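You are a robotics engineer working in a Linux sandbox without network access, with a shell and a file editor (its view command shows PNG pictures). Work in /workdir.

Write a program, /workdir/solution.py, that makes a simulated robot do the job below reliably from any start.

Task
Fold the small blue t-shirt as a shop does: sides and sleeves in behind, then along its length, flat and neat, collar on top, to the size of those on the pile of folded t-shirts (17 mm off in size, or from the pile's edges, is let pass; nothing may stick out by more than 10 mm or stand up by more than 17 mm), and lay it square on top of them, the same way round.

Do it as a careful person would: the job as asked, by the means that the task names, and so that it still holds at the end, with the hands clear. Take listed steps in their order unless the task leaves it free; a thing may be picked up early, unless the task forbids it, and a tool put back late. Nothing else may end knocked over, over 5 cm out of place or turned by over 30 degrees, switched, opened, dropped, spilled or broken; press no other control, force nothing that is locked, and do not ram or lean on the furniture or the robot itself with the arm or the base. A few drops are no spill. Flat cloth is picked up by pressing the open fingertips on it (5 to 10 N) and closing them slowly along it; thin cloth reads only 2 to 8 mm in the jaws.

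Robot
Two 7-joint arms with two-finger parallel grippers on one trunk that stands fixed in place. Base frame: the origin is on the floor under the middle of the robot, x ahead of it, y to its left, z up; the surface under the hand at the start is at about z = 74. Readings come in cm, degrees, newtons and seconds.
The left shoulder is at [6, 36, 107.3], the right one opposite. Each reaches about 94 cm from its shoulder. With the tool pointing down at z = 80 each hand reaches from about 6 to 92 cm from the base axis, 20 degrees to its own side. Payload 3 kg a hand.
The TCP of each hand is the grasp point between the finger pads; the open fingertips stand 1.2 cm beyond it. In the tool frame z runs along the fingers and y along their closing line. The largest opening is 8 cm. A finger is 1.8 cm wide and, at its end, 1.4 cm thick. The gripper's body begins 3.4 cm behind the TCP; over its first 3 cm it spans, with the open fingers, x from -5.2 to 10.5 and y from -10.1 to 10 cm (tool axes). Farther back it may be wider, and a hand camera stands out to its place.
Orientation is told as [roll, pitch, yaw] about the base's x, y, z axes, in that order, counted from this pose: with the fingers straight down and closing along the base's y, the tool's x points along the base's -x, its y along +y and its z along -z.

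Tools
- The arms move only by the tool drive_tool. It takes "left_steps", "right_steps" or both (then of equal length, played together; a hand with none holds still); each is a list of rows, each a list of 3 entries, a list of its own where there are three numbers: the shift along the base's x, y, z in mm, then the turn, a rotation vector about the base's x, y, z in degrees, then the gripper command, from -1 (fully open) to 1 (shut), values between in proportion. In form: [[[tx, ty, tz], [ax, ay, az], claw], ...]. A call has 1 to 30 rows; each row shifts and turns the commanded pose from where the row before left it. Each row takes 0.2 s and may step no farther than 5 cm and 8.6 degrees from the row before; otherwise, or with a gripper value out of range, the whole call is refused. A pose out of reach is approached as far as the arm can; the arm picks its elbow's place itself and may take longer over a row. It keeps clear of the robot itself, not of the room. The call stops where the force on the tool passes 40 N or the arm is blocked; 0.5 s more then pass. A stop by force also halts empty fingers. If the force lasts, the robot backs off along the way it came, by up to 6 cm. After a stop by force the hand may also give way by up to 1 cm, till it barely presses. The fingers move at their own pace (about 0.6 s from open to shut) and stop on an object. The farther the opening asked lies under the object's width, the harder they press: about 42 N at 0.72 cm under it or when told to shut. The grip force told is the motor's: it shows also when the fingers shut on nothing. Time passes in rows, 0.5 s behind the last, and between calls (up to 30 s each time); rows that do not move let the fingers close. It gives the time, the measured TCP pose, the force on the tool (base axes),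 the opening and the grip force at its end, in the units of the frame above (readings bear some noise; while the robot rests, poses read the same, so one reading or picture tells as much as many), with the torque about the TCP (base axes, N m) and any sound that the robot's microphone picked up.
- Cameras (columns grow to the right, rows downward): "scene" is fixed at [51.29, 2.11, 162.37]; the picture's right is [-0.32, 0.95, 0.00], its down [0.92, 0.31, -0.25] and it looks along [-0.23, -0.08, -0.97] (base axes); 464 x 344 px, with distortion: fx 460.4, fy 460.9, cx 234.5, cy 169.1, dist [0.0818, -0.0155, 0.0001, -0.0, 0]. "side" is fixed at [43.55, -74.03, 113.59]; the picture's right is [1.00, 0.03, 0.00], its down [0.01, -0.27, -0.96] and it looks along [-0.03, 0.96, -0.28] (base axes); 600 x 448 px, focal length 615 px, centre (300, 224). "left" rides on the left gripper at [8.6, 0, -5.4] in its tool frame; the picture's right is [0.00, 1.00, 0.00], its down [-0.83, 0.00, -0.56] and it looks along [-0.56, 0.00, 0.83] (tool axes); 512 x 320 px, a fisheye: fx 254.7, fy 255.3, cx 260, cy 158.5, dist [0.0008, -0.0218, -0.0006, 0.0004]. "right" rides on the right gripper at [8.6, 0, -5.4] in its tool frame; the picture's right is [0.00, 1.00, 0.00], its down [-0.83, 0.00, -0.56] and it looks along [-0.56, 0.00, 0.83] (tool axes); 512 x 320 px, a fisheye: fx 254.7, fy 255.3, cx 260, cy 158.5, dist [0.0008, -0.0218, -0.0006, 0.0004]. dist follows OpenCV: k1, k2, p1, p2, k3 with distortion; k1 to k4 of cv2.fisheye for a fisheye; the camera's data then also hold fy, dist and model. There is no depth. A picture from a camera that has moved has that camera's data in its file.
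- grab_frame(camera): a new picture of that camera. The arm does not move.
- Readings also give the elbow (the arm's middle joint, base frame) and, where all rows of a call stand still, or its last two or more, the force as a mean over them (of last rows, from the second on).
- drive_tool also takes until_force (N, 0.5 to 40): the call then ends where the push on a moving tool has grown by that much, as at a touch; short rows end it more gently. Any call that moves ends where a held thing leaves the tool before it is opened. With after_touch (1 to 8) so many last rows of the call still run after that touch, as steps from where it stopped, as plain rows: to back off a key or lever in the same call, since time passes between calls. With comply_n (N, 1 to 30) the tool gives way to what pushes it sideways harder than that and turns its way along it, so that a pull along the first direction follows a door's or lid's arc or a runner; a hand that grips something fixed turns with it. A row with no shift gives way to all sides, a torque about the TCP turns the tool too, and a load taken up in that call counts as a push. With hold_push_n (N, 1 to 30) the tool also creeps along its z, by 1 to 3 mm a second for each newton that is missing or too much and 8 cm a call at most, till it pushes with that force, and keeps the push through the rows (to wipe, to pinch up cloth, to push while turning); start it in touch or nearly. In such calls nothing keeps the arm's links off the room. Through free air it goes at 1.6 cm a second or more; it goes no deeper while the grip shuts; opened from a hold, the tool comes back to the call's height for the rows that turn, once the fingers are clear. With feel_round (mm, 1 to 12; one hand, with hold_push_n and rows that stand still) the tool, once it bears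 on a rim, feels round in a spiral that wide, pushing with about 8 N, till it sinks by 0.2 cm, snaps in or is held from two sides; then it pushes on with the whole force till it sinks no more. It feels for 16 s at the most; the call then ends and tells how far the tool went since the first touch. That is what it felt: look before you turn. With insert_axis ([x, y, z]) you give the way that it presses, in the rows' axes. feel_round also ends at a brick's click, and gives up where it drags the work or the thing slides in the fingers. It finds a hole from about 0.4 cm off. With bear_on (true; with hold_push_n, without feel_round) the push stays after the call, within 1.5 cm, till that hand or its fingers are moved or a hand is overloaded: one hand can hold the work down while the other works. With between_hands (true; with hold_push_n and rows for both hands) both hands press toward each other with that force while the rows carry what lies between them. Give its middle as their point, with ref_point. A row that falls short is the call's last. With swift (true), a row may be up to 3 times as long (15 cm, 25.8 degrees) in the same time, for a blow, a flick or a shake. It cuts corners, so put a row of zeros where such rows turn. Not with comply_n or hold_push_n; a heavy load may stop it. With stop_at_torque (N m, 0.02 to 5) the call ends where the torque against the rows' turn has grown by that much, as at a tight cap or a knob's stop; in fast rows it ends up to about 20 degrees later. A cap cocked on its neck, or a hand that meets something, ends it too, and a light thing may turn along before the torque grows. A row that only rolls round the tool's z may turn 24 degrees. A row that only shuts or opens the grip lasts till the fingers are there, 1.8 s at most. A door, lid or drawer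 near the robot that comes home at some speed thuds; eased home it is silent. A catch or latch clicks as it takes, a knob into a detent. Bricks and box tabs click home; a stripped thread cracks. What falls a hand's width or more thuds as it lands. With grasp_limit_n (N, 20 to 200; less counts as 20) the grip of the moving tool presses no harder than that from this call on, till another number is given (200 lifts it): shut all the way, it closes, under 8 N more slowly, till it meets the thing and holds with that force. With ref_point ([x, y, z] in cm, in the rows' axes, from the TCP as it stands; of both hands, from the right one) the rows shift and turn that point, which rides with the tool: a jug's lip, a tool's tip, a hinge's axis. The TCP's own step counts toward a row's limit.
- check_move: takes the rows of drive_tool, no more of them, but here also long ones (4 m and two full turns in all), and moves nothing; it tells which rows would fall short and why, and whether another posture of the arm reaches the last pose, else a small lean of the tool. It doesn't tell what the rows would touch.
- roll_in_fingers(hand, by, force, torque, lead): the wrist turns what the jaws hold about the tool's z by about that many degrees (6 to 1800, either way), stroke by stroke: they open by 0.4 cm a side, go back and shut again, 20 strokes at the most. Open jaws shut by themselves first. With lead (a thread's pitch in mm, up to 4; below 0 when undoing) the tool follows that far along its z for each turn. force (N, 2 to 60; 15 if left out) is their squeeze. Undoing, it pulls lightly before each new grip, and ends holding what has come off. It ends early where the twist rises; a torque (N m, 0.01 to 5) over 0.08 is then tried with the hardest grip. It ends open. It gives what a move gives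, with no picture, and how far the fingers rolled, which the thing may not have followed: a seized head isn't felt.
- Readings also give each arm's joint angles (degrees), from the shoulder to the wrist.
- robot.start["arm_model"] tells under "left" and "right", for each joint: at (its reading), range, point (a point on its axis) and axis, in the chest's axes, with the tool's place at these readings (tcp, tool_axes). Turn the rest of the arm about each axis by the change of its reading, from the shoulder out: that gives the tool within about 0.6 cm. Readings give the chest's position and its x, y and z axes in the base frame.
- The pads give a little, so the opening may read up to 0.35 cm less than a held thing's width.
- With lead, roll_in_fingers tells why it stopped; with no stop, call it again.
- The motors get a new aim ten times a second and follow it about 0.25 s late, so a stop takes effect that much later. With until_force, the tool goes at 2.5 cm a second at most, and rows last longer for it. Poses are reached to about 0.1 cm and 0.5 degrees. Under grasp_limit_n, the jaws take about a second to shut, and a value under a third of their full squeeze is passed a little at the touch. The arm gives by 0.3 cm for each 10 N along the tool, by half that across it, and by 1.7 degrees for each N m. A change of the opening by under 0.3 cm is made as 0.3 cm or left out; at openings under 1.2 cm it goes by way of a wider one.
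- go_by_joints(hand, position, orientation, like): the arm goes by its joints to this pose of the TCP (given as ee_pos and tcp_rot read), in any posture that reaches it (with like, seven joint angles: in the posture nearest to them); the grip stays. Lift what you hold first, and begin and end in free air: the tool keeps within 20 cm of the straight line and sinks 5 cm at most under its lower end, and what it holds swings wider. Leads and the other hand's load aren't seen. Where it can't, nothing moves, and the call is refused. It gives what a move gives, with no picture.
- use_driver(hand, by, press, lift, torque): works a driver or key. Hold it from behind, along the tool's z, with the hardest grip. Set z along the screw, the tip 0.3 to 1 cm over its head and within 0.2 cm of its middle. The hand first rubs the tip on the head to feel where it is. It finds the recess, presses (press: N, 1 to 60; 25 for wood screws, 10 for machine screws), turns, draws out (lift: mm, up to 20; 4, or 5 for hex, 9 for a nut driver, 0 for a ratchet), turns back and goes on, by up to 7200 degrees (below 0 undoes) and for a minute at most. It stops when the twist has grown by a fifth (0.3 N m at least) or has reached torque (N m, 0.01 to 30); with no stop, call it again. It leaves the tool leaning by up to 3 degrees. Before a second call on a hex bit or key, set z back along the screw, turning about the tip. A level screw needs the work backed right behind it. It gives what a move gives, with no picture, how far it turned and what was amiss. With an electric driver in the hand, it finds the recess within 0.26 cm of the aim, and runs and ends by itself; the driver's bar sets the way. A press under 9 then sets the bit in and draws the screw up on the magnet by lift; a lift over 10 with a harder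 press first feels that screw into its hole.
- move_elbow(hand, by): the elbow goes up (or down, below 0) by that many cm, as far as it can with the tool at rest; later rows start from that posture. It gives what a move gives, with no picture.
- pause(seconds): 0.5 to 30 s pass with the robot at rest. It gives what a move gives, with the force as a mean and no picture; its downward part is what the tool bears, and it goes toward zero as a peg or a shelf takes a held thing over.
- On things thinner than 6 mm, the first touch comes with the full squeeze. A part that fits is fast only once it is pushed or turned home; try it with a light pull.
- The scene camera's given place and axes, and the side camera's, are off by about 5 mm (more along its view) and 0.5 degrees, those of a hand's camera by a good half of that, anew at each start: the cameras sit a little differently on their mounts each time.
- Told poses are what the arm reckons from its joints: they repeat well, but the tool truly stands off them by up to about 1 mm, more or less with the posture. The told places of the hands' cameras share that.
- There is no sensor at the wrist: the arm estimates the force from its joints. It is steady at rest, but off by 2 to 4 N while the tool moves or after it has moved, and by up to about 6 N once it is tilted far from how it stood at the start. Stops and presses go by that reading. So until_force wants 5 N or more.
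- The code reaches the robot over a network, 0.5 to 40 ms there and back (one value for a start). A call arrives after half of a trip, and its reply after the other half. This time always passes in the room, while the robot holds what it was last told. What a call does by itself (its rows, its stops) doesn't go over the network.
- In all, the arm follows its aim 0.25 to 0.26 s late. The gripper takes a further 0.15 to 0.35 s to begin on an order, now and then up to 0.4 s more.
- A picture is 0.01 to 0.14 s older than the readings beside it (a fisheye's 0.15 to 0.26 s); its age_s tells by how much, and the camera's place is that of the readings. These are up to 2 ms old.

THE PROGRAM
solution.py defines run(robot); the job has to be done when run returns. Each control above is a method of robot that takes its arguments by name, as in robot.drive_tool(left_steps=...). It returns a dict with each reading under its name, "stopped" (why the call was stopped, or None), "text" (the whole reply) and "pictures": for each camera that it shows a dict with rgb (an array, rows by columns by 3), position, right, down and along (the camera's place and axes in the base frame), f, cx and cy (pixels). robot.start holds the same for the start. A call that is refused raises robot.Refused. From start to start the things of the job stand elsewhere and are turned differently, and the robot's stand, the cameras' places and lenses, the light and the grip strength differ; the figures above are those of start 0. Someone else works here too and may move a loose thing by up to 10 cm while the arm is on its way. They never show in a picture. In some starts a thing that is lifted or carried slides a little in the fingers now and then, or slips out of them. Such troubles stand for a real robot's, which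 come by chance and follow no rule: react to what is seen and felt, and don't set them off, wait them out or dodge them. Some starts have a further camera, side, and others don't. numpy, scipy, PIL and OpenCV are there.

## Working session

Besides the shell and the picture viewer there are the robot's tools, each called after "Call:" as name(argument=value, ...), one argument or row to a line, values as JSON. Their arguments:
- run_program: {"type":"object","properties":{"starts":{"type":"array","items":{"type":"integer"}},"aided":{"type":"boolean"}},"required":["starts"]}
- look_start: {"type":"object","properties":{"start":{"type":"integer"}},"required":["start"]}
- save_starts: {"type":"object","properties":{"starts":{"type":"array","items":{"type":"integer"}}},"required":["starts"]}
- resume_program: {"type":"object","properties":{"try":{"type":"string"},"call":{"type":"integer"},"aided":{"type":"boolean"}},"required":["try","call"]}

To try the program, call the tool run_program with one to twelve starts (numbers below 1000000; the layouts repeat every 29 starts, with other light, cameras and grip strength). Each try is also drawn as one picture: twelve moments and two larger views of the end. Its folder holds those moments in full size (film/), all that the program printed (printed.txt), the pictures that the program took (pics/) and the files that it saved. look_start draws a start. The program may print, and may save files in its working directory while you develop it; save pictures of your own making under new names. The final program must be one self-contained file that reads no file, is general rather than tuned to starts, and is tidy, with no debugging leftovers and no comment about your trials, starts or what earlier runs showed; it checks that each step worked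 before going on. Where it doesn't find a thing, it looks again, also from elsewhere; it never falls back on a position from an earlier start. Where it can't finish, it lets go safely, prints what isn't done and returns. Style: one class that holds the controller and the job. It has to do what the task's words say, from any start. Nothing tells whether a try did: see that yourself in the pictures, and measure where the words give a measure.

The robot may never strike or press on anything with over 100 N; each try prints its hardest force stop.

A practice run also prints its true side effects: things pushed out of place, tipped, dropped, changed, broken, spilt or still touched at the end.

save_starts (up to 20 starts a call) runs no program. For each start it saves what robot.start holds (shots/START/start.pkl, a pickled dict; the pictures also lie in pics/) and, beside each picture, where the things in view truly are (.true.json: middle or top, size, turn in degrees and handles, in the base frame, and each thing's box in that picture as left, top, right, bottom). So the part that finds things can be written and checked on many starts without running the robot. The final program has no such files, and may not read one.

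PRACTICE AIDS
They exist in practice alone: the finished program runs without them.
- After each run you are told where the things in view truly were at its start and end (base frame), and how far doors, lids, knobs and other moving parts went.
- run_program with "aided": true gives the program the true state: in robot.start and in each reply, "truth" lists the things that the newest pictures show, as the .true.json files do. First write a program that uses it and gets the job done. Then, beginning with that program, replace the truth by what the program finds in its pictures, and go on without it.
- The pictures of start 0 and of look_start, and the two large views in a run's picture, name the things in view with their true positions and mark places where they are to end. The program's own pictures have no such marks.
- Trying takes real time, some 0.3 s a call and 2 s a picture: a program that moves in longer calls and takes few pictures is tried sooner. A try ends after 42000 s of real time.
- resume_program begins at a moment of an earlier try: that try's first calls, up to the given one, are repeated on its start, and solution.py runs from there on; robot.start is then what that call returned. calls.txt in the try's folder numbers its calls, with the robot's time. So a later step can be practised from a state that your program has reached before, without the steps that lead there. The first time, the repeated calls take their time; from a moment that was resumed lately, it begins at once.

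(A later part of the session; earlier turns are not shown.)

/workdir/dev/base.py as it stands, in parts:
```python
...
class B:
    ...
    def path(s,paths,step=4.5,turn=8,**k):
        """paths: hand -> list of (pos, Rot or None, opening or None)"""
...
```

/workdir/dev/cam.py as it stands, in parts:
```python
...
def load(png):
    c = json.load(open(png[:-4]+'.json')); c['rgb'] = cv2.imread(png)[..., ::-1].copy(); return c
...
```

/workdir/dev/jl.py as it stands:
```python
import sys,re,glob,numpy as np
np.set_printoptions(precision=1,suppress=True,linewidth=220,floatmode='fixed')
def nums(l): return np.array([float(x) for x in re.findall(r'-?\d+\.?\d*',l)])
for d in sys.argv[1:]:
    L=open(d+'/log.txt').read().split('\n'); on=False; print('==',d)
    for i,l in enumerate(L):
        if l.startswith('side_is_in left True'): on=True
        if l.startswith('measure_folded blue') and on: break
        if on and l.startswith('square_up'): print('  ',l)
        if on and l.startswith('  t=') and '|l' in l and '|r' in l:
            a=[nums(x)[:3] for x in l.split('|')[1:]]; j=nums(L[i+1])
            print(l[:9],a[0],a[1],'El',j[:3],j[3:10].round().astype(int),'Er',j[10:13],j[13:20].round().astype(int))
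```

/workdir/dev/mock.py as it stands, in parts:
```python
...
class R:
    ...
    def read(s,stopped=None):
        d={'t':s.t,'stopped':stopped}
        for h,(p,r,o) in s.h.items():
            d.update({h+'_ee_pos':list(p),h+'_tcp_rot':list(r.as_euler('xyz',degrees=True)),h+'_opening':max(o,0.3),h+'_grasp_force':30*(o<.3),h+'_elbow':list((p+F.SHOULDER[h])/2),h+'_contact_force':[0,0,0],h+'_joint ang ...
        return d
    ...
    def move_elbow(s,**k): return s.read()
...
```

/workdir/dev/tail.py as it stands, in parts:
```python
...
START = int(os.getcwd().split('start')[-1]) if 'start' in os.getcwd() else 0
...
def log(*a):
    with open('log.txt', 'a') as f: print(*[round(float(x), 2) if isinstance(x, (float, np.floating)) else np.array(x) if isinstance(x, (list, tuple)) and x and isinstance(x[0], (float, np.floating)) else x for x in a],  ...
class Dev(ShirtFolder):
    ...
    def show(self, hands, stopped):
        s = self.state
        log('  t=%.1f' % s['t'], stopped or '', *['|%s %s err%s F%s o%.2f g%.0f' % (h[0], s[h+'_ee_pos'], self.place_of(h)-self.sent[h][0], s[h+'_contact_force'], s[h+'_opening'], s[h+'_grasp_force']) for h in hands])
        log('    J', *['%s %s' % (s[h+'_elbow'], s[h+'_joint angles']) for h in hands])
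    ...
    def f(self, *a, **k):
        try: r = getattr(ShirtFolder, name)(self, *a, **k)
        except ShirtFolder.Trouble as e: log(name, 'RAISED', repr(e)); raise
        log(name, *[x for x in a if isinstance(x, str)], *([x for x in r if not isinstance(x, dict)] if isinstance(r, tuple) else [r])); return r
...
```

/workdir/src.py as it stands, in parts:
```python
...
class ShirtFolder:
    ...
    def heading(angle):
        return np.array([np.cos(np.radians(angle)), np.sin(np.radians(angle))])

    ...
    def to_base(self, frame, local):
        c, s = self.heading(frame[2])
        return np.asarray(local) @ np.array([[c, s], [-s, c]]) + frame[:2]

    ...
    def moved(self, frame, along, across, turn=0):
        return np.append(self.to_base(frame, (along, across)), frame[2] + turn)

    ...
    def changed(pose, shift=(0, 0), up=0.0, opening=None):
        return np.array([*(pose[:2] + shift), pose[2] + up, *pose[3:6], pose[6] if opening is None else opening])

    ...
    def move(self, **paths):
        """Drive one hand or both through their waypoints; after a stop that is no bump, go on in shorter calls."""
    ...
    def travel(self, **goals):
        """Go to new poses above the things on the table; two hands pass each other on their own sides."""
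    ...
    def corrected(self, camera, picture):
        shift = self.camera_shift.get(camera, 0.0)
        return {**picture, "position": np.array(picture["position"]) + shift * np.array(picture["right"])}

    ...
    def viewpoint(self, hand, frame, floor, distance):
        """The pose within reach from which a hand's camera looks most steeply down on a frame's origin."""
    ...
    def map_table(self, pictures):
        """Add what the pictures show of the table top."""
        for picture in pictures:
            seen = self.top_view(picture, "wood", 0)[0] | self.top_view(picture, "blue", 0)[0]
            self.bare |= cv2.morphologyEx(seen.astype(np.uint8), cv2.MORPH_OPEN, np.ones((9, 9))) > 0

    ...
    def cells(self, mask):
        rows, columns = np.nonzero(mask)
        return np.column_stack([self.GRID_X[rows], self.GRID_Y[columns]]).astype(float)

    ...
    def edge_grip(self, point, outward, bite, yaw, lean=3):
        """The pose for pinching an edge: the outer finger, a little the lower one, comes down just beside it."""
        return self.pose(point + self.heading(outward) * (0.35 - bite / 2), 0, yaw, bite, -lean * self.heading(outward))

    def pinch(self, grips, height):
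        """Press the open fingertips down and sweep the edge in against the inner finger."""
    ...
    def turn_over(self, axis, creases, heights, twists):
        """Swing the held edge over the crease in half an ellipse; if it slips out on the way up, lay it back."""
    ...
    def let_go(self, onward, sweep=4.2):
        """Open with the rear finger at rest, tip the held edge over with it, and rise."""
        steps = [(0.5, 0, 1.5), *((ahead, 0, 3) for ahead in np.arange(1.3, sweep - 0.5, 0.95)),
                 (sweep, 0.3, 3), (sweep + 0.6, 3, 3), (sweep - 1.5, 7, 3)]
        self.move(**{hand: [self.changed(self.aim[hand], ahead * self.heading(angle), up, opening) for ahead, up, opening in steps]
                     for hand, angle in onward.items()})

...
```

```bash
cd /workdir && cat > dev/walls.py <<'EOF'
import sys; sys.path[:0]=['/workdir']
import src,pickle,numpy as np
class R: pass
for n in range(29):
    r=R(); r.start=pickle.load(open(f'shots/{n}/start.pkl','rb')); f=src.ShirtFolder(r)
    f.map_table([f.corrected(h,r.start['pictures'][h]) for h in f.HANDS]); c=f.cells(f.bare)
    print(n,'%.0f %.0f'%(c[:,1].max(),c[:,1].min()),end=' | ')
EOF
python3 dev/walls.py; cat dev/layouts.py; cat dev/xbase.py | head -60
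```

```text
0 55 -84 | 1 70 -69 | 2 50 -85 | 3 71 -68 | 4 60 -78 | 5 66 -74 | 6 65 -74 | 7 70 -70 | 8 60 -78 | 9 56 -84 | 10 66 -74 | 11 66 -74 | 12 70 -69 | 13 70 -69 | 14 55 -83 | 15 56 -84 | 16 51 -85 | 17 55 -83 | 18 60 -78 | 19 66 -73 | 20 56 -83 | 21 60 -79 | 22 61 -79 | 23 55 -84 | 24 66 -73 | 25 56 -83 | 26 56 -84 | 27 70 -67 | 28 60 -77 | LAYOUTS = [(27.4, 2.9, -9.6, 37.5, -51.8, -5.0), (29.9, 15.8, -2.4, 42.2, -36.5, -29.0), (27.6, -10.0, -2.4, 53.0, -50.2, -13.0), (30.4, 15.4, -7.5, 42.9, -31.1, -24.0), (31.3, 3.7, -2.0, 50.8, -43.1, -10.0), (32.8, 10.6, 2.6, 51.0, -31.2, 18.0), (30.4, 12.5, -14.3, 53.9, -33.4, 28.0), (37.5, 12.6, 11.7, 59.4, -35.4, -31.0), (34.4, -1.3, -1.6, 54.1, -39.0, 26.0), (25.6, -8.6, 7.1, 44.1, -41.2, -5.0), (29.1, 8.6, 1.8, 40.0, -41.6, -1.0), (29.8, 17.6, -16.0, 49.8, -40.1, -21.0), (25.9, 7.9, 12.1, 50.1, -36.8, 11.0), (27.3, 20.3, -7.9, 38.6, -29.9, 11.0), (32.7, -5.0, -1.4, 46.3, -40.3, -11.0), (33.9, -1.8, 6.5, 44.4, -49.2, 28.0), (26.4, -3.0, -8.1, 48.4, -56.6, -1.0), (26.2, -5.5, 1.9, 45.8, -50.6, -23.0), (34.0, 8.3, 0.3, 59.5, -39.7, -14.0), (37.3, 5.7, -1.0, 62.0, -37.5, 6.0), (24.2, 1.2, 0.3, 39.1, -43.6, -7.0), (32.8, 9.7, -13.2, 55.3, -45.4, 12.0), (33.0, 4.6, -3.8, 48.0, -40.6, 16.0), (23.2, -7.2, 2.2, 52.7, -48.4, 15.0), (20.1, 6.7, 0.2, 51.4, -38.6, 34.0), (31.7, 7.9, -21.1, 51.5, -50.7, 6.0), (35.4, 1.3, -0.8, 57.0, -43.8, -2.0), (36.0, 14.2, 3.1, 61.4, -34.7, 2.0), (23.9, -3.6, 6.7, 45.5, -37.0, -1.0)]

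class Exp(Dev):
    PILE = np.array([50.8, -43.1, -10.0])
    def see(self, xy, tag='see', yaw=0, z=100):
        self.move(right=[(self.aim['right'][0] * (1, 1, 0) + (0, 0, max(86, self.aim['right'][0][2])), None, None), (np.array([*(np.array(xy) - 3 * self.heading(yaw)), z]), self.attitude(yaw, 12, yaw + 180), None)])
        p = self.snap(tag, 'right')[0]
        return self.report(p, tag)
    def report(self, p, tag):
        for t in self.truth or []:
            if 'blue t' in t['name']: log(tag, 'truth corners', t['corners'], 'neck', t['neck'], 'top', t['top_z']); self.blue = t
            if 'red t' in t['name']: log(tag, 'red', t['centre'], t['yaw'])
        return p
    def rect(self, p, z, guess):
        cloth, _ = self.top_view(p, 'blue', z)
        n, lab, st, _ = cv2.connectedComponentsWithStats(cloth.astype(np.uint8))
        pts = self.cells(lab == 1 + np.argmax(st[1:, 4]))
        m, size, a = cv2.minAreaRect(pts.astype(np.float32))
        k = round((guess - a) / 90); a += 90 * k
        if k % 2: size = size[::-1]
        log('rect', np.array([*m, a]), np.array(size))
        return np.array([*m, a]), size
def run(robot):
    Exp.go = go; Exp(robot).go()
def shove(s, f, goal, base, force=4):
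    s.move(right=[(s.spot(f, 0, 0, base + 6), s.attitude(f[2]), 8.0), (s.spot(f, 0, 0, base + 1.6), None, None)])
    s.drive(s.rows_for({'right': [(None, None, None)] * 5}), hold_push_n=force)
    z = s.aim['right'][0][2]
    s.move(right=[(np.append(goal[:2], z), s.attitude(goal[2]), None)])
Exp.shove = shove
```

```bash
cd /workdir && cat > dev/x6.py <<'EOF'

class X(Dev):
    splay = None
    def holds(self, hand): return True
    def command(self, hand, pose):
        if self.splay:
            pose = pose.copy(); pose[4:6] -= self.SIDE[hand] * self.splay[hand] * self.heading(self.shirt[2] + 90)
        return super().command(hand, pose)
    def up(self, tag):
        if self.fix == 'elbow':
            self.state = self.robot.move_elbow(hand='left', by=20); log('elbow', tag); self.show(self.HANDS, self.state['stopped'])
    def reset(self, hand, pose):
        place, att = self.command(hand, pose)
        try:
            self.state = self.robot.go_by_joints(hand=hand, position=place.tolist(), orientation=att.as_euler('xyz', degrees=True).tolist(), like=[10, 10, 5, 120, 0, 50, float(10 + self.SIDE[hand] * pose[3])])
            self.aim[hand] = pose; self.sent[hand] = (place, att); log('joints'); self.show(self.HANDS, self.state['stopped'])
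        except self.robot.Refused as e: log('refused', str(e)[:300])
    def dry(self, strip):
        self.table = 77.0; self.shirt = np.array(strip); self.length, self.width = 22.9, 18.9
        across, bite, allowance, height = self.COLLAR
        self.travel(**{hand: self.viewpoint(hand, self.moved(self.shirt, 31 if hand == 'left' else 16, 16 * side), -3, 36) for hand, side in self.SIDE.items()})
        self.travel(**{hand: self.pose(self.to_base(self.shirt, (30, 15 * side)), 17, self.shirt[2] - 90 * side, bite) for hand, side in self.SIDE.items()})
        if self.fix == 'joints': self.reset('left', self.aim['left'])
        edge = np.interp(across - 0.9, *self.HALF_OUTLINE[8:4:-1, ::-1].T)
        self.splay = self.lean
        self.pinch({hand: self.edge_grip(self.to_base(self.shirt, (edge, side * across)), self.shirt[2], bite, self.shirt[2] - 90 * side, 4) for hand, side in self.SIDE.items()}, 0)
        self.up('pinch')
        self.turn_over(0, *(dict.fromkeys(self.HANDS, value) for value in (self.LENGTH - self.length - allowance, height, 0)))
        self.let_go(dict.fromkeys(self.HANDS, self.shirt[2] + 180))
        self.up('let go')
        self.splay = None
        park = self.pose((60, 32), 23, 0, 4.0)
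        if self.fix == 'joints': self.reset('left', park)
        else:
            self.move(**{hand: [self.changed(self.aim[hand], 20 * self.heading(self.shirt[2]) + (0, 4 * side), 10)] for hand, side in self.SIDE.items()})
            self.move(left=[park])
        log('----')
def run(robot):
    d = X(robot); l, r, d.fix = {1: (0, 0, None), 30: (8, 8, None), 59: (12, 0, None), 88: (0, 12, None), 61: (0, 0, 'elbow'), 36: (0, 0, 'joints'), 65: (12, 12, None)}[START]
    d.lean = dict(left=l, right=r); log(d.lean, d.fix)
    try:
        for strip in ((30.76, 7.52, -19.25), (26.64, 2.6, -9.14)): d.dry(strip)
    except Exception as e: log('EXC', traceback.format_exc(limit=-4)); print('EXC', repr(e)[:150])
EOF
cat src.py dev/tail.py dev/x6.py > solution.py && python3 -c "import ast;ast.parse(open('solution.py').read())"
```

```text
(no output)
```

Call:
run_program(
  starts=[1,30,59,88,61,36,65],
  aided=true,
)

```text
start 1: the program ran to its end; ended at 57 s after 22 calls; force stops 0; side effects: none; picture: runs/019_start1/film.png
truly, at the start (base frame, cm): small blue t-shirt middle [53.0, 14.8, 74.2], its own corners (two of the hem, then the upper outer ends) [[29.2, -0.9, 74.2], [30.6, 32.4, 74.2], [65.6, 39.5, 74.3], [63.4, -10.9, 74.3]], the middle of its top edge [73.3, 13.9, 74.2], 100% lying open; folded red t-shirt middle [42.2, -36.5, 77.1], turned -119.0 degrees; folded yellow t-shirt middle [42.0, -35.7, 75.0], turned -121.0 degrees
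truly, at the end (base frame, cm): small blue t-shirt middle [53.0, 14.8, 74.2], its own corners (two of the hem, then the upper outer ends) [[29.2, -0.9, 74.2], [30.6, 32.4, 74.2], [65.6, 39.5, 74.3], [63.4, -10.9, 74.3]], the middle of its top edge [73.3, 13.9, 74.2], 100% lying open; folded red t-shirt middle [42.2, -36.5, 77.1], turned -119.0 degrees; folded yellow t-shirt middle [42.0, -35.7, 75.0], turned -121.0 degrees

start 30: the program ran to its end; ended at 58 s after 21 calls; force stops 0; side effects: none; picture: runs/019_start30/film.png
truly, at the start (base frame, cm): small blue t-shirt middle [53.0, 14.8, 74.2], its own corners (two of the hem, then the upper outer ends) [[29.2, -0.9, 74.2], [30.6, 32.4, 74.2], [65.6, 39.5, 74.3], [63.4, -10.9, 74.3]], the middle of its top edge [73.3, 13.9, 74.2], 100% lying open; folded red t-shirt middle [42.2, -36.5, 77.1], turned -119.0 degrees; box of laundry bluing middle [88.5, -41.0, 80.0], turned -85.0 degrees; folded yellow t-shirt middle [42.0, -35.7, 75.0], turned -121.0 degrees
truly, at the end (base frame, cm): small blue t-shirt middle [53.0, 14.8, 74.2], its own corners (two of the hem, then the upper outer ends) [[29.2, -0.9, 74.2], [30.6, 32.4, 74.2], [65.6, 39.5, 74.3], [63.4, -10.9, 74.3]], the middle of its top edge [73.3, 13.9, 74.2], 100% lying open; folded red t-shirt middle [42.2, -36.5, 77.1], turned -119.0 degrees; folded yellow t-shirt middle [42.0, -35.7, 75.0], turned -121.0 degrees

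start 59: the program ran to its end; ended at 54 s after 21 calls; force stops 0; side effects: none; picture: runs/019_start59/film.png
truly, at the start (base frame, cm): small blue t-shirt middle [53.0, 14.8, 74.2], its own corners (two of the hem, then the upper outer ends) [[29.2, -0.9, 74.2], [30.6, 32.4, 74.2], [65.6, 39.5, 74.3], [63.4, -11.0, 74.3]], the middle of its top edge [73.3, 13.9, 74.2], 100% lying open; folded red t-shirt middle [42.2, -36.5, 77.1], turned -119.0 degrees; folded yellow t-shirt middle [42.0, -35.7, 75.0], turned -121.0 degrees
truly, at the end (base frame, cm): small blue t-shirt middle [53.0, 14.8, 74.2], its own corners (two of the hem, then the upper outer ends) [[29.2, -0.9, 74.2], [30.6, 32.4, 74.2], [65.6, 39.5, 74.3], [63.4, -11.0, 74.3]], the middle of its top edge [73.3, 13.9, 74.2], 100% lying open; folded red t-shirt middle [42.2, -36.5, 77.1], turned -119.0 degrees; folded yellow t-shirt middle [42.0, -35.7, 75.0], turned -121.0 degrees

start 88: the program ran to its end; ended at 54 s after 21 calls; force stops 0; side effects: none; picture: runs/019_start88/film.png
truly, at the start (base frame, cm): small blue t-shirt middle [53.0, 14.8, 74.2], its own corners (two of the hem, then the upper outer ends) [[29.2, -0.9, 74.2], [30.6, 32.4, 74.2], [65.6, 39.5, 74.3], [63.4, -11.0, 74.3]], the middle of its top edge [73.3, 13.9, 74.2], 100% lying open; folded red t-shirt middle [42.2, -36.5, 77.1], turned -119.0 degrees; folded yellow t-shirt middle [42.0, -35.7, 75.0], turned -121.0 degrees
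truly, at the end (base frame, cm): small blue t-shirt middle [53.0, 14.8, 74.2], its own corners (two of the hem, then the upper outer ends) [[29.2, -0.9, 74.2], [30.6, 32.4, 74.2], [65.6, 39.5, 74.3], [63.4, -11.0, 74.3]], the middle of its top edge [73.3, 13.9, 74.2], 100% lying open; folded red t-shirt middle [42.2, -36.5, 77.1], turned -119.0 degrees; folded yellow t-shirt middle [42.0, -35.7, 75.0], turned -121.0 degrees

start 61: the program ran to its end; ended at 58 s after 24 calls; force stops 0; side effects: none; picture: runs/019_start61/film.png
truly, at the start (base frame, cm): small blue t-shirt middle [53.3, 12.4, 74.2], its own corners (two of the hem, then the upper outer ends) [[28.2, -1.1, 74.2], [32.5, 31.9, 74.2], [68.0, 35.9, 74.3], [61.2, -14.1, 74.2]], the middle of its top edge [73.4, 9.7, 74.2], 100% lying open; folded red t-shirt middle [42.9, -31.1, 77.1], turned -114.0 degrees; folded yellow t-shirt middle [42.7, -30.2, 75.0], turned -117.0 degrees
truly, at the end (base frame, cm): small blue t-shirt middle [53.3, 12.4, 74.2], its own corners (two of the hem, then the upper outer ends) [[28.2, -1.1, 74.2], [32.5, 31.9, 74.2], [68.0, 35.9, 74.3], [61.2, -14.1, 74.2]], the middle of its top edge [73.4, 9.7, 74.2], 100% lying open; folded red t-shirt middle [42.9, -31.1, 77.1], turned -114.0 degrees; folded yellow t-shirt middle [42.7, -30.2, 75.0], turned -117.0 degrees

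start 36: the program ran to its end; ended at 55 s after 20 calls; force stops 0; side effects: none; picture: runs/019_start36/film.png
truly, at the start (base frame, cm): small blue t-shirt middle [60.2, 17.3, 74.2], its own corners (two of the hem, then the upper outer ends) [[40.9, -3.7, 74.2], [34.1, 28.9, 74.2], [66.3, 44.4, 74.3], [76.6, -5.1, 74.3]], the middle of its top edge [80.1, 21.4, 74.2], 100% lying open; folded red t-shirt middle [59.4, -35.4, 77.1], turned -121.0 degrees; folded yellow t-shirt middle [59.2, -34.6, 75.0], turned -124.0 degrees
truly, at the end (base frame, cm): small blue t-shirt middle [60.2, 17.3, 74.2], its own corners (two of the hem, then the upper outer ends) [[40.9, -3.7, 74.2], [34.1, 28.9, 74.2], [66.3, 44.4, 74.3], [76.6, -5.1, 74.3]], the middle of its top edge [80.1, 21.4, 74.2], 100% lying open

start 65: the program ran to its end; ended at 54 s after 20 calls; force stops 0; side effects: none; picture: runs/019_start65/film.png
truly, at the start (base frame, cm): small blue t-shirt middle [60.2, 17.3, 74.2], its own corners (two of the hem, then the upper outer ends) [[40.9, -3.7, 74.2], [34.2, 28.9, 74.2], [66.3, 44.3, 74.3], [76.6, -5.1, 74.3]], the middle of its top edge [80.1, 21.4, 74.2], 100% lying open; folded red t-shirt middle [59.4, -35.4, 77.1], turned -121.0 degrees; folded yellow t-shirt middle [59.2, -34.6, 75.0], turned -124.0 degrees
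truly, at the end (base frame, cm): small blue t-shirt middle [60.2, 17.3, 74.2], its own corners (two of the hem, then the upper outer ends) [[40.9, -3.7, 74.2], [34.2, 28.9, 74.2], [66.3, 44.3, 74.3], [76.6, -5.1, 74.3]], the middle of its top edge [80.1, 21.4, 74.2], 100% lying open; folded red t-shirt middle [59.4, -35.4, 77.1], turned -121.0 degrees; folded yellow t-shirt middle [59.2, -34.6, 75.0], turned -124.0 degrees
```

```bash
cd /workdir; cat > dev/jl2.py <<'EOF'
import sys,re,glob,numpy as np
np.set_printoptions(precision=0,suppress=True,linewidth=220,floatmode='fixed')
def nums(l): return np.array([float(x) for x in re.findall(r'-?\d+\.?\d*',l)])
I=lambda a:' '.join('%d'%round(x) for x in a)
for d in sys.argv[1:]:
    L=open(d+'/log.txt').read().split('\n'); print('==',d,L[0])
    for i,l in enumerate(L[1:],1):
        if l.startswith('  t='):
            a=[nums(x)[:3] for x in l.split('|')[1:]]; j=nums(L[i+1])
            print(l.split('|')[0][:50],I(a[0]),'E',I(j[:3]),'J',I(j[3:8]),'| R',I(j[13:18]))
        elif not l.startswith('    J') and not l.startswith('pinch'): print(l[:150])
EOF
python3 dev/jl2.py runs/019_start{1,30,59,88,65,61,36}
```

```text
== runs/019_start1 {'left': 0, 'right': 0} None
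  t=2.6   62 13 102 E 24 31 134 J 11 21 12 97 -4 | R 24 -18 9 145 14
  t=6.1   64 12 95 E 25 32 133 J 2 23 23 108 -11 | R 23 4 -1 132 0
  t=10.1   73 1 78 E 38 30 109 J -2 80 60 58 -62 | R 20 44 0 98 4
  t=12.4   71 2 78 E 38 33 110 J -8 78 62 68 -65 | R 22 42 -1 103 5
  t=13.4   69 2 86 E 38 37 116 J -16 69 66 82 -65 | R 25 30 -3 110 2
  t=14.9   53 8 96 E 30 48 126 J -45 53 86 121 -59 | R 34 3 1 133 0
  t=16.9   36 14 80 E 28 53 125 J -54 52 74 153 -83 | R 45 15 9 149 -8
  t=20.1   33 15 87 E 16 46 137 J -79 25 106 163 -47 | R 46 2 13 152 0
  t=22.5   52 12 97 E 21 43 135 J -56 27 86 129 -34 | R 32 -3 0 138 0
  t=25.8   60 32 101 E 16 40 138 J -67 9 73 124 -10 | R 
----
  t=29.9   57 14 101 E 23 40 135 J -38 24 68 111 -19 | R 28 -21 3 148 10
elbow left
  t=31.1   57 14 102 E 21 35 136 J -22 16 48 111 -8 | R 
  t=34.6   59 13 95 E 24 38 134 J -30 23 57 119 -25 | R 28 4 -6 133 1
elbow left
  t=36.1   59 13 95 E 21 33 136 J 0 14 25 120 -8 | R 
  t=40.0   69 3 78 E 37 32 116 J -4 64 43 78 -44 | R 26 44 -4 98 8
  t=42.5   67 4 78 E 37 34 118 J -6 61 44 85 -45 | R 27 41 -4 103 8
  t=43.4   65 4 86 E 34 36 124 J -12 50 49 96 -45 | R 30 29 -6 112 5
  t=45.6   49 7 96 E 20 38 137 J -43 19 78 131 -26 | R 37 0 -2 138 0
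  t=48.2   30 10 80 E 20 32 137 J -10 14 46 160 -43 | R 46 10 7 159 -6
  t=51.0   28 10 87 E 15 42 138 J -75 20 116 165 -39 | R 48 -6 11 162 3
  t=53.5   47 11 97 E 18 43 137 J -65 22 97 136 -30 | R 40 -7 -8 143 -1
  t=56.6   60 32 101 E 16 40 138 J -70 10 76 125 -12 | R 
----

== runs/019_start30 {'left': 8, 'right': 8} None
  t=3.5   62 14 102 E 24 31 134 J 9 21 14 97 -4 | R 22 -18 11 145 15
  t=7.8   64 12 95 E 25 32 133 J 0 23 24 108 -12 | R 21 5 1 132 0
  t=10.6   73 1 78 E 36 26 114 J 13 64 21 64 -12 | R 17 43 2 102 13
  t=12.9   71 2 78 E 36 27 117 J 11 59 21 74 -12 | R 18 40 3 106 14
  t=14.0   69 2 86 E 33 29 124 J 8 46 24 87 -12 | R 21 28 1 114 10
  t=16.3   53 8 96 E 19 32 137 J -4 10 33 127 3 | R 29 1 5 137 8
  t=19.0   36 14 80 E 18 31 137 J 3 10 33 161 14 | R 43 15 10 154 -3
  t=20.9   33 15 87 E 4 29 139 J -6 -14 50 165 43 | R 44 0 15 157 6
  t=23.4   52 12 97 E 15 33 138 J -31 4 58 131 -4 | R 30 -3 2 138 0
  t=27.5   60 32 101 E 16 37 138 J -37 4 42 124 -3 | R 
----
  t=31.6   57 14 102 E 21 36 136 J -26 17 53 111 -10 | R 28 -22 2 149 10
  t=35.7   59 13 95 E 25 40 134 J -36 27 63 119 -31 | R 29 4 -8 133 1
elbow left
  t=37.6   59 13 95 E 20 31 136 J 11 13 13 120 -4 | R 
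  t=41.1   69 3 78 E 34 26 120 J 15 53 13 83 -2 | R 25 42 -4 102 19
  t=43.6   67 4 78 E 34 27 122 J 15 49 14 91 -2 | R 26 40 -4 106 20
  t=44.5   65 4 86 E 30 28 128 J 14 36 15 101 -2 | R 28 28 -5 115 16
  t=46.8   49 7 96 E 15 31 138 J 11 3 22 134 10 | R 36 -2 -2 142 10
  t=49.5   30 10 80 E 16 28 137 J 22 9 28 164 29 | R 48 11 12 161 33
  t=52.2   28 10 87 E 4 32 140 J 26 -13 29 168 32 | R 57 -7 3 166 14
  t=54.7   47 11 97 E 11 32 139 J 7 -4 24 138 2 | R 39 -7 -8 143 -1
  t=58.0   60 32 101 E 16 36 138 J -7 2 11 125 0 | R 
----

== runs/019_start59 {'left': 12, 'right': 0} None
  t=2.4   62 13 102 E 24 31 134 J 12 20 11 98 -3 | R 23 -18 10 145 14
  t=6.7   64 12 95 E 25 32 133 J 3 23 22 108 -10 | R 22 5 0 132 0
  t=10.1   73 1 78 E 36 26 114 J 12 64 20 64 -7 | R 20 44 0 98 4
  t=12.3   71 2 78 E 36 27 117 J 10 59 21 75 -7 | R 21 41 0 103 4
  t=13.3   69 2 86 E 33 29 124 J 7 46 23 88 -6 | R 24 30 -1 110 1
  t=15.6   53 8 96 E 18 32 137 J -4 10 33 127 9 | R 31 4 4 132 0
  t=18.3   36 14 80 E 18 31 137 J 1 11 36 160 34 | R 45 15 9 149 -8
  t=20.2   33 15 87 E 4 29 139 J -7 -14 50 165 49 | R 45 2 14 152 0
  t=22.7   52 12 97 E 15 33 139 J -30 4 58 131 -5 | R 32 -3 1 138 0
  t=26.8   60 32 101 E 16 37 138 J -37 4 41 125 -3 | R 
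----
  t=30.8   57 14 101 E 21 36 136 J -26 17 52 111 -10 | R 28 -21 3 148 10
  t=34.3   59 13 95 E 25 40 134 J -35 27 63 119 -31 | R 28 4 -6 133 1
elbow left
  t=36.0   59 13 95 E 21 32 136 J 7 14 17 120 -6 | R 
  t=39.1   69 3 78 E 35 29 120 J 8 54 22 85 -7 | R 25 44 -4 98 7
  t=41.4   67 4 78 E 35 29 121 J 7 51 22 92 -7 | R 26 41 -4 104 7
  t=42.3   65 4 86 E 31 31 128 J 4 38 25 102 -5 | R 29 29 -5 112 4
  t=44.6   49 7 96 E 15 32 138 J -4 3 36 136 15 | R 36 0 -1 138 0
  t=47.2   30 10 80 E 17 28 137 J 10 11 42 162 49 | R 45 10 8 159 -6
  t=49.1   28 10 87 E 4 32 140 J 18 -14 36 167 41 | R 46 -7 13 162 4
  t=51.0   47 11 97 E 11 32 139 J -3 -4 34 138 3 | R 39 -7 -7 143 -1
  t=54.1   60 32 101 E 16 36 138 J -17 3 21 125 -1 | R 
----

== runs/019_start88 {'left': 0, 'right': 12} None
  t=2.4   62 13 102 E 24 31 134 J 12 20 11 98 -3 | R 29 -18 4 145 13
  t=5.9   64 12 95 E 25 32 134 J 3 23 22 108 -10 | R 28 4 -6 132 0
  t=9.3   73 1 78 E 37 27 113 J 8 68 34 61 -35 | R 20 42 -1 103 24
  t=11.6   71 2 78 E 37 29 115 J 4 64 36 71 -37 | R 21 40 -1 108 25
  t=12.5   69 2 86 E 35 32 122 J -2 52 39 85 -36 | R 25 28 -3 116 21
  t=14.8   53 8 96 E 21 36 136 J -26 16 58 125 -19 | R 34 0 0 140 14
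  t=17.8   36 14 80 E 21 35 136 J -18 15 45 158 -41 | R 44 16 13 155 17
  t=21.3   33 15 87 E 14 43 138 J -84 20 113 164 -38 | R 62 0 -2 158 13
  t=23.2   52 12 97 E 18 39 137 J -53 16 82 130 -20 | R 48 -3 -15 138 -1
  t=26.5   60 32 101 E 16 38 138 J -61 6 66 125 -7 | R 
----
  t=29.8   57 14 101 E 23 39 135 J -36 23 65 111 -17 | R 41 -22 -10 149 4
elbow left
  t=31.3   57 14 101 E 20 34 137 J -11 13 36 111 -4 | R 
  t=34.8   59 13 95 E 22 35 136 J -16 17 42 120 -16 | R 42 4 -20 133 2
  t=37.5   69 3 78 E 36 30 118 J 4 58 31 80 -31 | R 32 43 -12 102 34
  t=39.8   67 4 78 E 36 30 120 J 2 54 31 87 -31 | R 34 41 -12 107 36
  t=40.9   65 4 86 E 32 32 126 J -1 42 34 98 -30 | R 38 28 -15 116 32
  t=43.2   49 7 96 E 16 32 138 J -15 6 50 132 -6 | R 48 -3 -15 143 15
  t=45.5   30 10 80 E 19 31 137 J -4 12 42 160 -38 | R 63 12 3 155 78
  t=49.0   28 10 87 E 0 29 139 J 0 -18 60 166 35 | R 66 -8 -5 168 22
  t=50.7   47 11 97 E 10 30 139 J -24 -6 55 138 6 | R 44 -7 -12 143 -2
  t=54.4   60 32 101 E 16 36 139 J -38 4 42 125 -3 | R 
----

== runs/019_start65 {'left': 12, 'right': 12} None
  t=2.6   62 13 102 E 24 30 134 J 13 20 10 98 -3 | R 20 -18 13 145 15
  t=6.3   64 12 95 E 25 32 134 J 4 22 21 108 -10 | R 19 5 3 132 0
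  t=9.1   73 1 78 E 36 26 114 J 13 64 20 65 -7 | R 15 42 4 104 18
  t=11.4   71 2 78 E 36 27 117 J 11 59 20 75 -6 | R 15 40 5 108 18
  t=13.1   69 2 86 E 33 29 124 J 8 45 23 88 -5 | R 18 28 3 116 16
  t=15.4   53 8 96 E 18 32 137 J -4 10 32 127 10 | R 26 0 8 140 14
  t=17.5   36 14 80 E 18 31 137 J 2 11 35 160 36 | R 42 16 13 155 6
  t=19.5   33 15 87 E 5 30 139 J -2 -13 43 165 47 | R 48 1 12 158 12
  t=22.0   52 12 97 E 15 33 139 J -21 3 49 131 -4 | R 33 -3 -1 138 0
  t=25.4   60 32 101 E 16 36 139 J -29 3 33 124 -2 | R 
----
  t=29.5   57 14 102 E 21 35 136 J -20 14 45 112 -7 | R 31 -21 0 148 8
  t=33.6   59 13 95 E 23 38 135 J -27 21 53 120 -22 | R 31 4 -10 133 1
  t=36.4   69 3 78 E 37 34 117 J -6 61 39 83 -29 | R 24 42 -4 102 26
  t=38.7   67 4 78 E 36 35 119 J -8 58 40 90 -29 | R 25 40 -3 107 27
  t=40.4   65 4 86 E 34 36 125 J -13 46 44 101 -27 | R 30 28 -7 116 25
  t=42.1   49 7 96 E 18 38 138 J -49 15 81 136 -6 | R 38 -3 -5 143 16
  t=45.4   30 10 80 E 20 32 137 J -9 14 48 166 -3 | R 47 13 18 157 71
  t=47.8   28 10 87 E 15 43 138 J -79 22 115 168 -27 | R 55 -7 8 168 30
  t=50.4   47 11 97 E 15 39 138 J -72 13 104 137 -18 | R 32 -7 0 143 0
  t=54.0   60 32 101 E 15 29 138 J -100 -12 102 124 15 | R 
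----

== runs/019_start61 {'left': 0, 'right': 0} elbow
  t=2.2   62 13 101 E 24 31 134 J 12 21 11 97 -3 | R 29 -18 4 145 12
  t=6.5   64 12 95 E 25 32 134 J 3 23 21 108 -10 | R 28 5 -6 132 1
  t=11.4   73 1 78 E 38 31 108 J -4 83 65 58 -68 | R 24 44 -5 98 9
  t=13.7   71 2 78 E 38 34 109 J -9 80 65 69 -68 | R 25 42 -5 103 9
elbow pinch
  t=14.7   70 2 78 E 38 32 112 J -6 74 55 70 -58 | R 25 42 -5 103 9
  t=15.6   69 2 86 E 37 36 118 J -13 63 59 83 -56 | R 29 30 -7 110 5
  t=17.1   53 8 96 E 27 45 131 J -44 40 81 122 -48 | R 38 3 -3 133 0
  t=19.2   36 14 80 E 26 45 132 J -46 34 68 154 -71 | R 49 15 6 149 -5
  t=21.8   33 15 87 E 16 46 137 J -78 26 105 163 -48 | R 50 2 8 152 0
elbow let go
  t=23.1   33 15 87 E 12 40 139 J -97 14 128 165 -26 | R 50 2 8 151 0
  t=25.6   52 12 97 E 13 30 138 J -91 -5 118 131 6 | R 37 -3 -5 138 0
  t=28.9   60 32 101 E 15 30 138 J -101 -11 103 124 14 | R 
----
  t=32.9   57 14 101 E 16 22 135 J -100 -22 117 111 22 | R 33 -21 -2 148 8
  t=37.0   59 13 95 E 17 24 135 J -110 -19 132 120 19 | R 34 4 -12 133 2
  t=42.3   69 4 78 E 28 14 117 J -126 -60 143 79 40 | R -22 63 53 95 -56
  t=44.4   67 4 78 E 26 13 119 J -123 -57 143 87 41 | R -24 60 53 100 -56
elbow pinch
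  t=45.4   67 4 78 E 28 16 121 J -131 -52 154 88 28 | R -24 60 53 100 -56
  t=46.3   65 4 86 E 23 15 125 J -118 -44 140 98 35 | R -29 50 60 108 -54
  t=48.0   48 7 96 E 13 28 138 J -85 -7 119 133 9 | R -55 33 91 135 -42
  t=50.0   30 10 80 E 10 23 137 J -85 -11 141 161 34 | R -15 23 58 154 -58
  t=52.4   28 10 87 E 14 40 139 J -81 18 123 166 -34 | R -50 25 99 159 -48
elbow let go
  t=53.4   28 10 87 E 12 39 139 J -88 16 131 167 -28 | R -50 25 98 159 -48
  t=55.3   47 11 97 E 14 36 139 J -83 8 115 138 -10 | R -67 38 101 140 -45
  t=58.4   60 32 101 E 15 32 138 J -105 -7 108 125 8 | R 
----

== runs/019_start36 {'left': 0, 'right': 0} joints
  t=2.6   62 13 101 E 24 30 134 J 12 20 11 98 -3 | R 23 -18 10 145 14
  t=6.9   64 12 95 E 25 32 134 J 3 22 21 108 -10 | R 22 4 0 132 0
joints
  t=8.9   64 12 95 E 24 29 134 J 21 21 2 108 -1 | R 22 4 0 132 0
  t=13.3   73 1 78 E 38 30 110 J 0 77 53 59 -55 | R 20 44 0 98 4
  t=15.4   71 2 78 E 38 32 112 J -5 73 53 69 -56 | R 21 41 0 103 4
  t=17.1   69 2 86 E 37 36 118 J -12 63 58 82 -56 | R 24 30 -1 110 1
  t=18.8   53 8 96 E 27 45 130 J -44 41 81 122 -48 | R 32 3 3 133 0
  t=21.6   36 14 80 E 26 45 132 J -46 34 68 154 -71 | R 43 15 10 149 -9
  t=24.3   33 15 87 E 16 46 137 J -78 26 105 163 -49 | R 43 2 15 152 -1
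joints
  t=28.0   60 32 101 E 16 35 138 J 0 3 4 124 0 | R 43 2 15 152 -1
----
  t=32.0   57 14 102 E 19 32 137 J 11 11 13 111 0 | R 27 -21 4 148 10
  t=36.1   59 13 95 E 21 32 136 J 8 14 16 120 -5 | R 27 4 -6 133 0
joints
  t=37.2   59 13 95 E 20 30 136 J 21 13 3 120 -1 | R 27 4 -6 133 0
  t=41.3   69 3 78 E 37 32 116 J -2 62 40 79 -42 | R 25 44 -4 98 7
  t=43.6   67 4 78 E 37 33 118 J -4 59 41 86 -42 | R 26 41 -3 103 7
  t=44.8   65 4 86 E 34 35 124 J -10 48 46 96 -42 | R 29 29 -5 112 4
  t=47.1   49 7 96 E 19 36 137 J -39 15 75 131 -20 | R 36 0 -1 138 0
  t=49.8   30 10 80 E 8 22 137 J -73 -14 131 159 45 | R 46 10 7 159 -6
  t=52.7   28 10 87 E -1 28 138 J -3 -20 63 165 38 | R 48 -7 11 162 3
joints
  t=55.5   60 32 101 E 16 36 138 J -6 3 10 124 -1 | R 48 -7 11 162 3
----
```

```bash
cd /workdir; python3 dev/drag.py runs/018_start{88,140,127,119,133,114,87,129,122,106,123} runs/017_start{89,75,77,85,58} 2>&1 | cut -c1-300
```

```text
018_start88 pile err [-0.3 -0.2] 1.2 | before [25.2 21.5] bend 4.4 [23.5 19.8] true heads [ 1.3 -0.5 -1.5] grip [-8.0 -6.8] com [-0.7  0.5] line 44.8
      end grip [-8.4 -7.4] o [ 0.7 21.0] [ 0.6 20.0] com [-1.1 -0.0] line 45.2 heads [-2.0 -1.6 -0.8] seen [-0.5 -0.2] -0.1 [23.3 19.6] q [-11.6  -9.0 -11.4   9.4   9.9  -9.7  10.5   8.8] redmove [0.0 0.0]
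018_start140 pile err [-0.6  0.1] 0.5 | before [25.9 20.4] bend -2.6 [23.6 19.6] true heads [ 3.1 -1.2  0.4] grip [-8.3 -7.1] com [-0.8 -0.1] line 42.7
      end grip [-9.1 -7.3] o [ 0.5 32.0] [ 0.5 32.0] com [-1.1  0.6] line 44.4 heads [3.7 4.0 4.6] seen [-0.2  0.7] 3.5 [23.6 19.8] q [-10.4  -9.2 -11.9   9.2  11.3  -7.7   9.7  10.7] redmove [0.0 0.0]
018_start127 pile err [-0.3 -0.1] 1.2 | before [22.9 21.6] bend 13.9 [23.2 19.0] true heads [ 2.6 -1.5 -1.0] grip [-8.3 -6.7] com [-1.0 -0.1] line 42.0
      end grip [-8.7 -7.2] o [0.9 5.0] [ 0.6 36.0] com [-1.2  0.2] line 44.6 heads [-0.4  0.0  0.2] seen [-0.0  0.2] 2.1 [23.2 19.0] q [-11.2  -8.3 -11.2   9.2  10.7  -8.4  10.3   9.2] redmove [0.0 0.0]
018_start119 pile err [-0.2 -0.1] 0.8 | before [25.2 19.7] bend -1.6 [21.9 18.9] true heads [-0.5 -0.9 -2.1] grip [-7.8 -6.5] com [-1.1  0.1] line 44.3
      end grip [-8.1 -7.0] o [ 0.5 27.0] [ 0.5 26.0] com [-2.0  0.8] line 51.5 heads [1.0 5.4 0.9] seen [-1.0  0.7] 3.9 [21.4 19.0] q [-11.7  -8.1 -12.0   9.0   9.0  -7.7   7.6  10.8] redmove [0.0 0.0]
018_start133 pile err [-0.2 -0.2] 0.9 | before [25.9 20.8] bend -1.3 [22.8 19.3] true heads [ 0.8  0.2 -1.2] grip [-8.0 -6.5] com [-0.8  0.2] line 43.1
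      end grip [-8.2 -7.0] o [ 0.7 26.0] [ 0.7 25.0] com [-0.3  0.3] line 42.7 heads [-1.7 -1.4 -0.4] seen [0.5 0.1] -0.6 [22.8 19.7] q [-10.4  -8.8 -10.3   9.9  10.4  -9.4  11.0   9.4] redmove [0.0 0.0]
018_start114 pile err [-0.5 -0.1] 1.6 | before [25.0 21.0] bend -0.3 [22.7 19.6] true heads [ 1.7  0.8 -1.0] grip [-8.0 -6.8] com [-0.4 -0.0] line 41.8
      end grip [-8.6 -7.4] o [ 0.5 39.0] [ 0.5 39.0] com [-0.9  1.2] line 48.3 heads [3.1 8.4 5.3] seen [-0.3  1.1] 6.9 [22.9 20.1] q [-10.2  -8.7 -11.9   9.3  11.1  -7.6   8.9  12.4] redmove [0.0 0.0]
018_start87 pile err [-0.1 -0.1] 0.7 | before [25.9 20.5] bend -2.1 [22.7 19.7] true heads [ 0.8 -0.7 -0.5] grip [-8.0 -7.1] com [-0.9  0.4] line 46.6
      end grip [-8.3 -7.4] o [ 0.6 29.0] [ 0.6 28.0] com [-0.3  0.5] line 44.8 heads [-2.2 -1.2 -1.2] seen [0.6 0.1] -0.4 [22.8 19.5] q [-10.9  -8.4 -10.5  10.0  10.7  -9.2  10.7   9.6] redmove [0.0 0.0]
018_start129 pile err [ 0.2 -0.1] 1.2 | before [23.0 22.2] bend 18.9 [22.9 19.0] true heads [ 1.9 -1.3 -0.0] grip [-8.2 -6.7] com [-1.2 -0.0] line 43.7
      end grip [-8.0 -7.2] o [ 0.6 22.0] [ 0.6 36.0] com [-0.8 -0.4] line 43.4 heads [-4.0 -5.6 -1.9] seen [ 0.3 -0.7] -3.9 [22.5 19.8] q [-11.0  -8.8 -10.3   9.7   9.5 -10.2  10.9   7.6] redmove [0.0 0.0]
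018_start122 pile err [0.0 0.0] 1.2 | before [22.6 21.9] bend 19.1 [23.1 18.7] true heads [ 1.6 -1.0 -2.9] grip [-8.3 -6.4] com [-1.3  0.3] line 43.8
      end grip [-8.4 -6.8] o [ 0.7 18.0] [ 0.6 16.0] com [-0.4  0.2] line 41.3 heads [ 0.6 -1.4 -5.1] seen [ 0.6 -0.1] -1.4 [22.6 19.4] q [-11.2  -8.4  -9.6   9.7   9.9  -8.2  10.6   9.2] redmove [0.0 0.0]
018_start106 pile err [-0.5 -0.0] 1.0 | before [22.4 21.7] bend 19.2 [23.6 19.5] true heads [ 4.2  2.2 -1.5] grip [-8.2 -7.1] com [-1.0 -0.1] line 44.4
      end grip [-8.8 -7.4] o [ 0.6 26.0] [ 0.6 26.0] com [-1.1 -0.1] line 43.7 heads [ 1.6  2.2 -1.9] seen [-0.7  0.2] 0.9 [23.3 19.6] q [-11.3  -8.9 -10.7   9.4  10.5  -8.2  10.2  10.2] redmove [0.0 0.0]
018_start123 pile err [-0.4 -0.0] 0.7 | before [20.2 22.4] bend 33.4 [23.3 18.9] true heads [0.0 2.4 2.2] grip [-8.4 -6.6] com [-0.7  0.1] line 41.4
      end grip [-8.9 -7.0] o [ 0.7 12.0] [ 0.7 11.0] com [ 0.7 -1.3] line 30.8 heads [-10.2  -6.5  -8.0] seen [ 0.4 -1.5] -8.1 [21.7 19.1] q [-11.0  -8.3  -8.5   9.1  10.2 -12.2  12.9   6.7] redmove [-0.4 -0.3]
017_start89 pile err [0.0 0.1] 1.5 | before [22.9 23.6] bend 16.8 [22.5 19.1] true heads [ 0.9 -1.3 -1.3] grip [-7.8 -6.7] com [-1.0 -0.3] line 43.4
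      end grip [-8.1 -7.3] o [ 0.6 19.0] [ 0.5 34.0] com [-1.2 -0.8] line 43.3 heads [-1.6 -0.8  2.5] seen [-0.0 -0.5] 1.5 [22.6 20.2] q [-10.4  -9.9 -11.2   8.7   9.0 -10.4   9.3   8.4] redmove [0.0 0.0]
017_start75 pile err [-0.1 -0.2] 1.2 | before [24.2 21.5] bend 1.3 [21.7 18.3] true heads [ 1.3 -2.4 -3.8] grip [-7.4 -6.4] com [-0.8  0.0] line 44.5
      end grip [-8.0 -7.4] o [ 0.4 44.0] [ 0.4 44.0] com [-1.7  0.6] line 51.5 heads [4.0 8.8 6.0] seen [-0.7  0.3] 6.1 [21.3 19.6] q [ -9.9  -9.3 -11.8   8.7   8.7  -8.0   7.9  11.7] redmove [0.0 0.0]
017_start77 pile err [ 0.1 -0.0] 0.8 | before [25.5 22.0] bend 0.6 [23.3 20.2] true heads [3.2 0.5 1.6] grip [-8.2 -7.3] com [-1.2  0.1] line 46.9
      end grip [-8.5 -8.0] o [ 0.6 31.0] [ 0.5 30.0] com [-1.8 -0.5] line 47.8 heads [0.5 0.8 1.1] seen [-0.4 -0.6] 1.1 [24.0 19.9] q [-11.9  -9.8 -12.2   8.8   9.2  -9.6   9.6   9.1] redmove [0.0 0.0]
017_start85 pile err [-0.3 -0.3] 1.7 | before [25.0 22.3] bend 1.7 [23.5 19.8] true heads [ 3.4 -3.2 -1.0] grip [-8.3 -7.1] com [-0.9  0.2] line 44.5
      end grip [-8.9 -8.2] o [ 0.6 40.0] [ 0.6 40.0] com [-2.0 -0.5] line 48.0 heads [2.2 2.1 2.6] seen [-1.1 -0.8] 3.0 [23.7 20.6] q [-11.3 -10.2 -12.1   8.4   9.2  -9.4   8.6   9.2] redmove [-0.0 -0.1]
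017_start58 pile err [-0.3 -0.3] 0.9 | before [25.0 21.4] bend -0.4 [22.1 18.8] true heads [-0.7  1.0  3.2] grip [-7.6 -6.7] com [-1.0  0.2] line 46.3
      end grip [-8.2 -7.5] o [ 0.7 24.0] [ 0.7 25.0] com [-2.4 -0.3] line 51.0 heads [7.3 6.5 4.7] seen [-1.5 -0.3] 6.0 [22.4 19.1] q [-10.9 -10.1 -12.4   8.2   9.0  -7.5   6.7  10.3] redmove [-0.1 -0.1]
```

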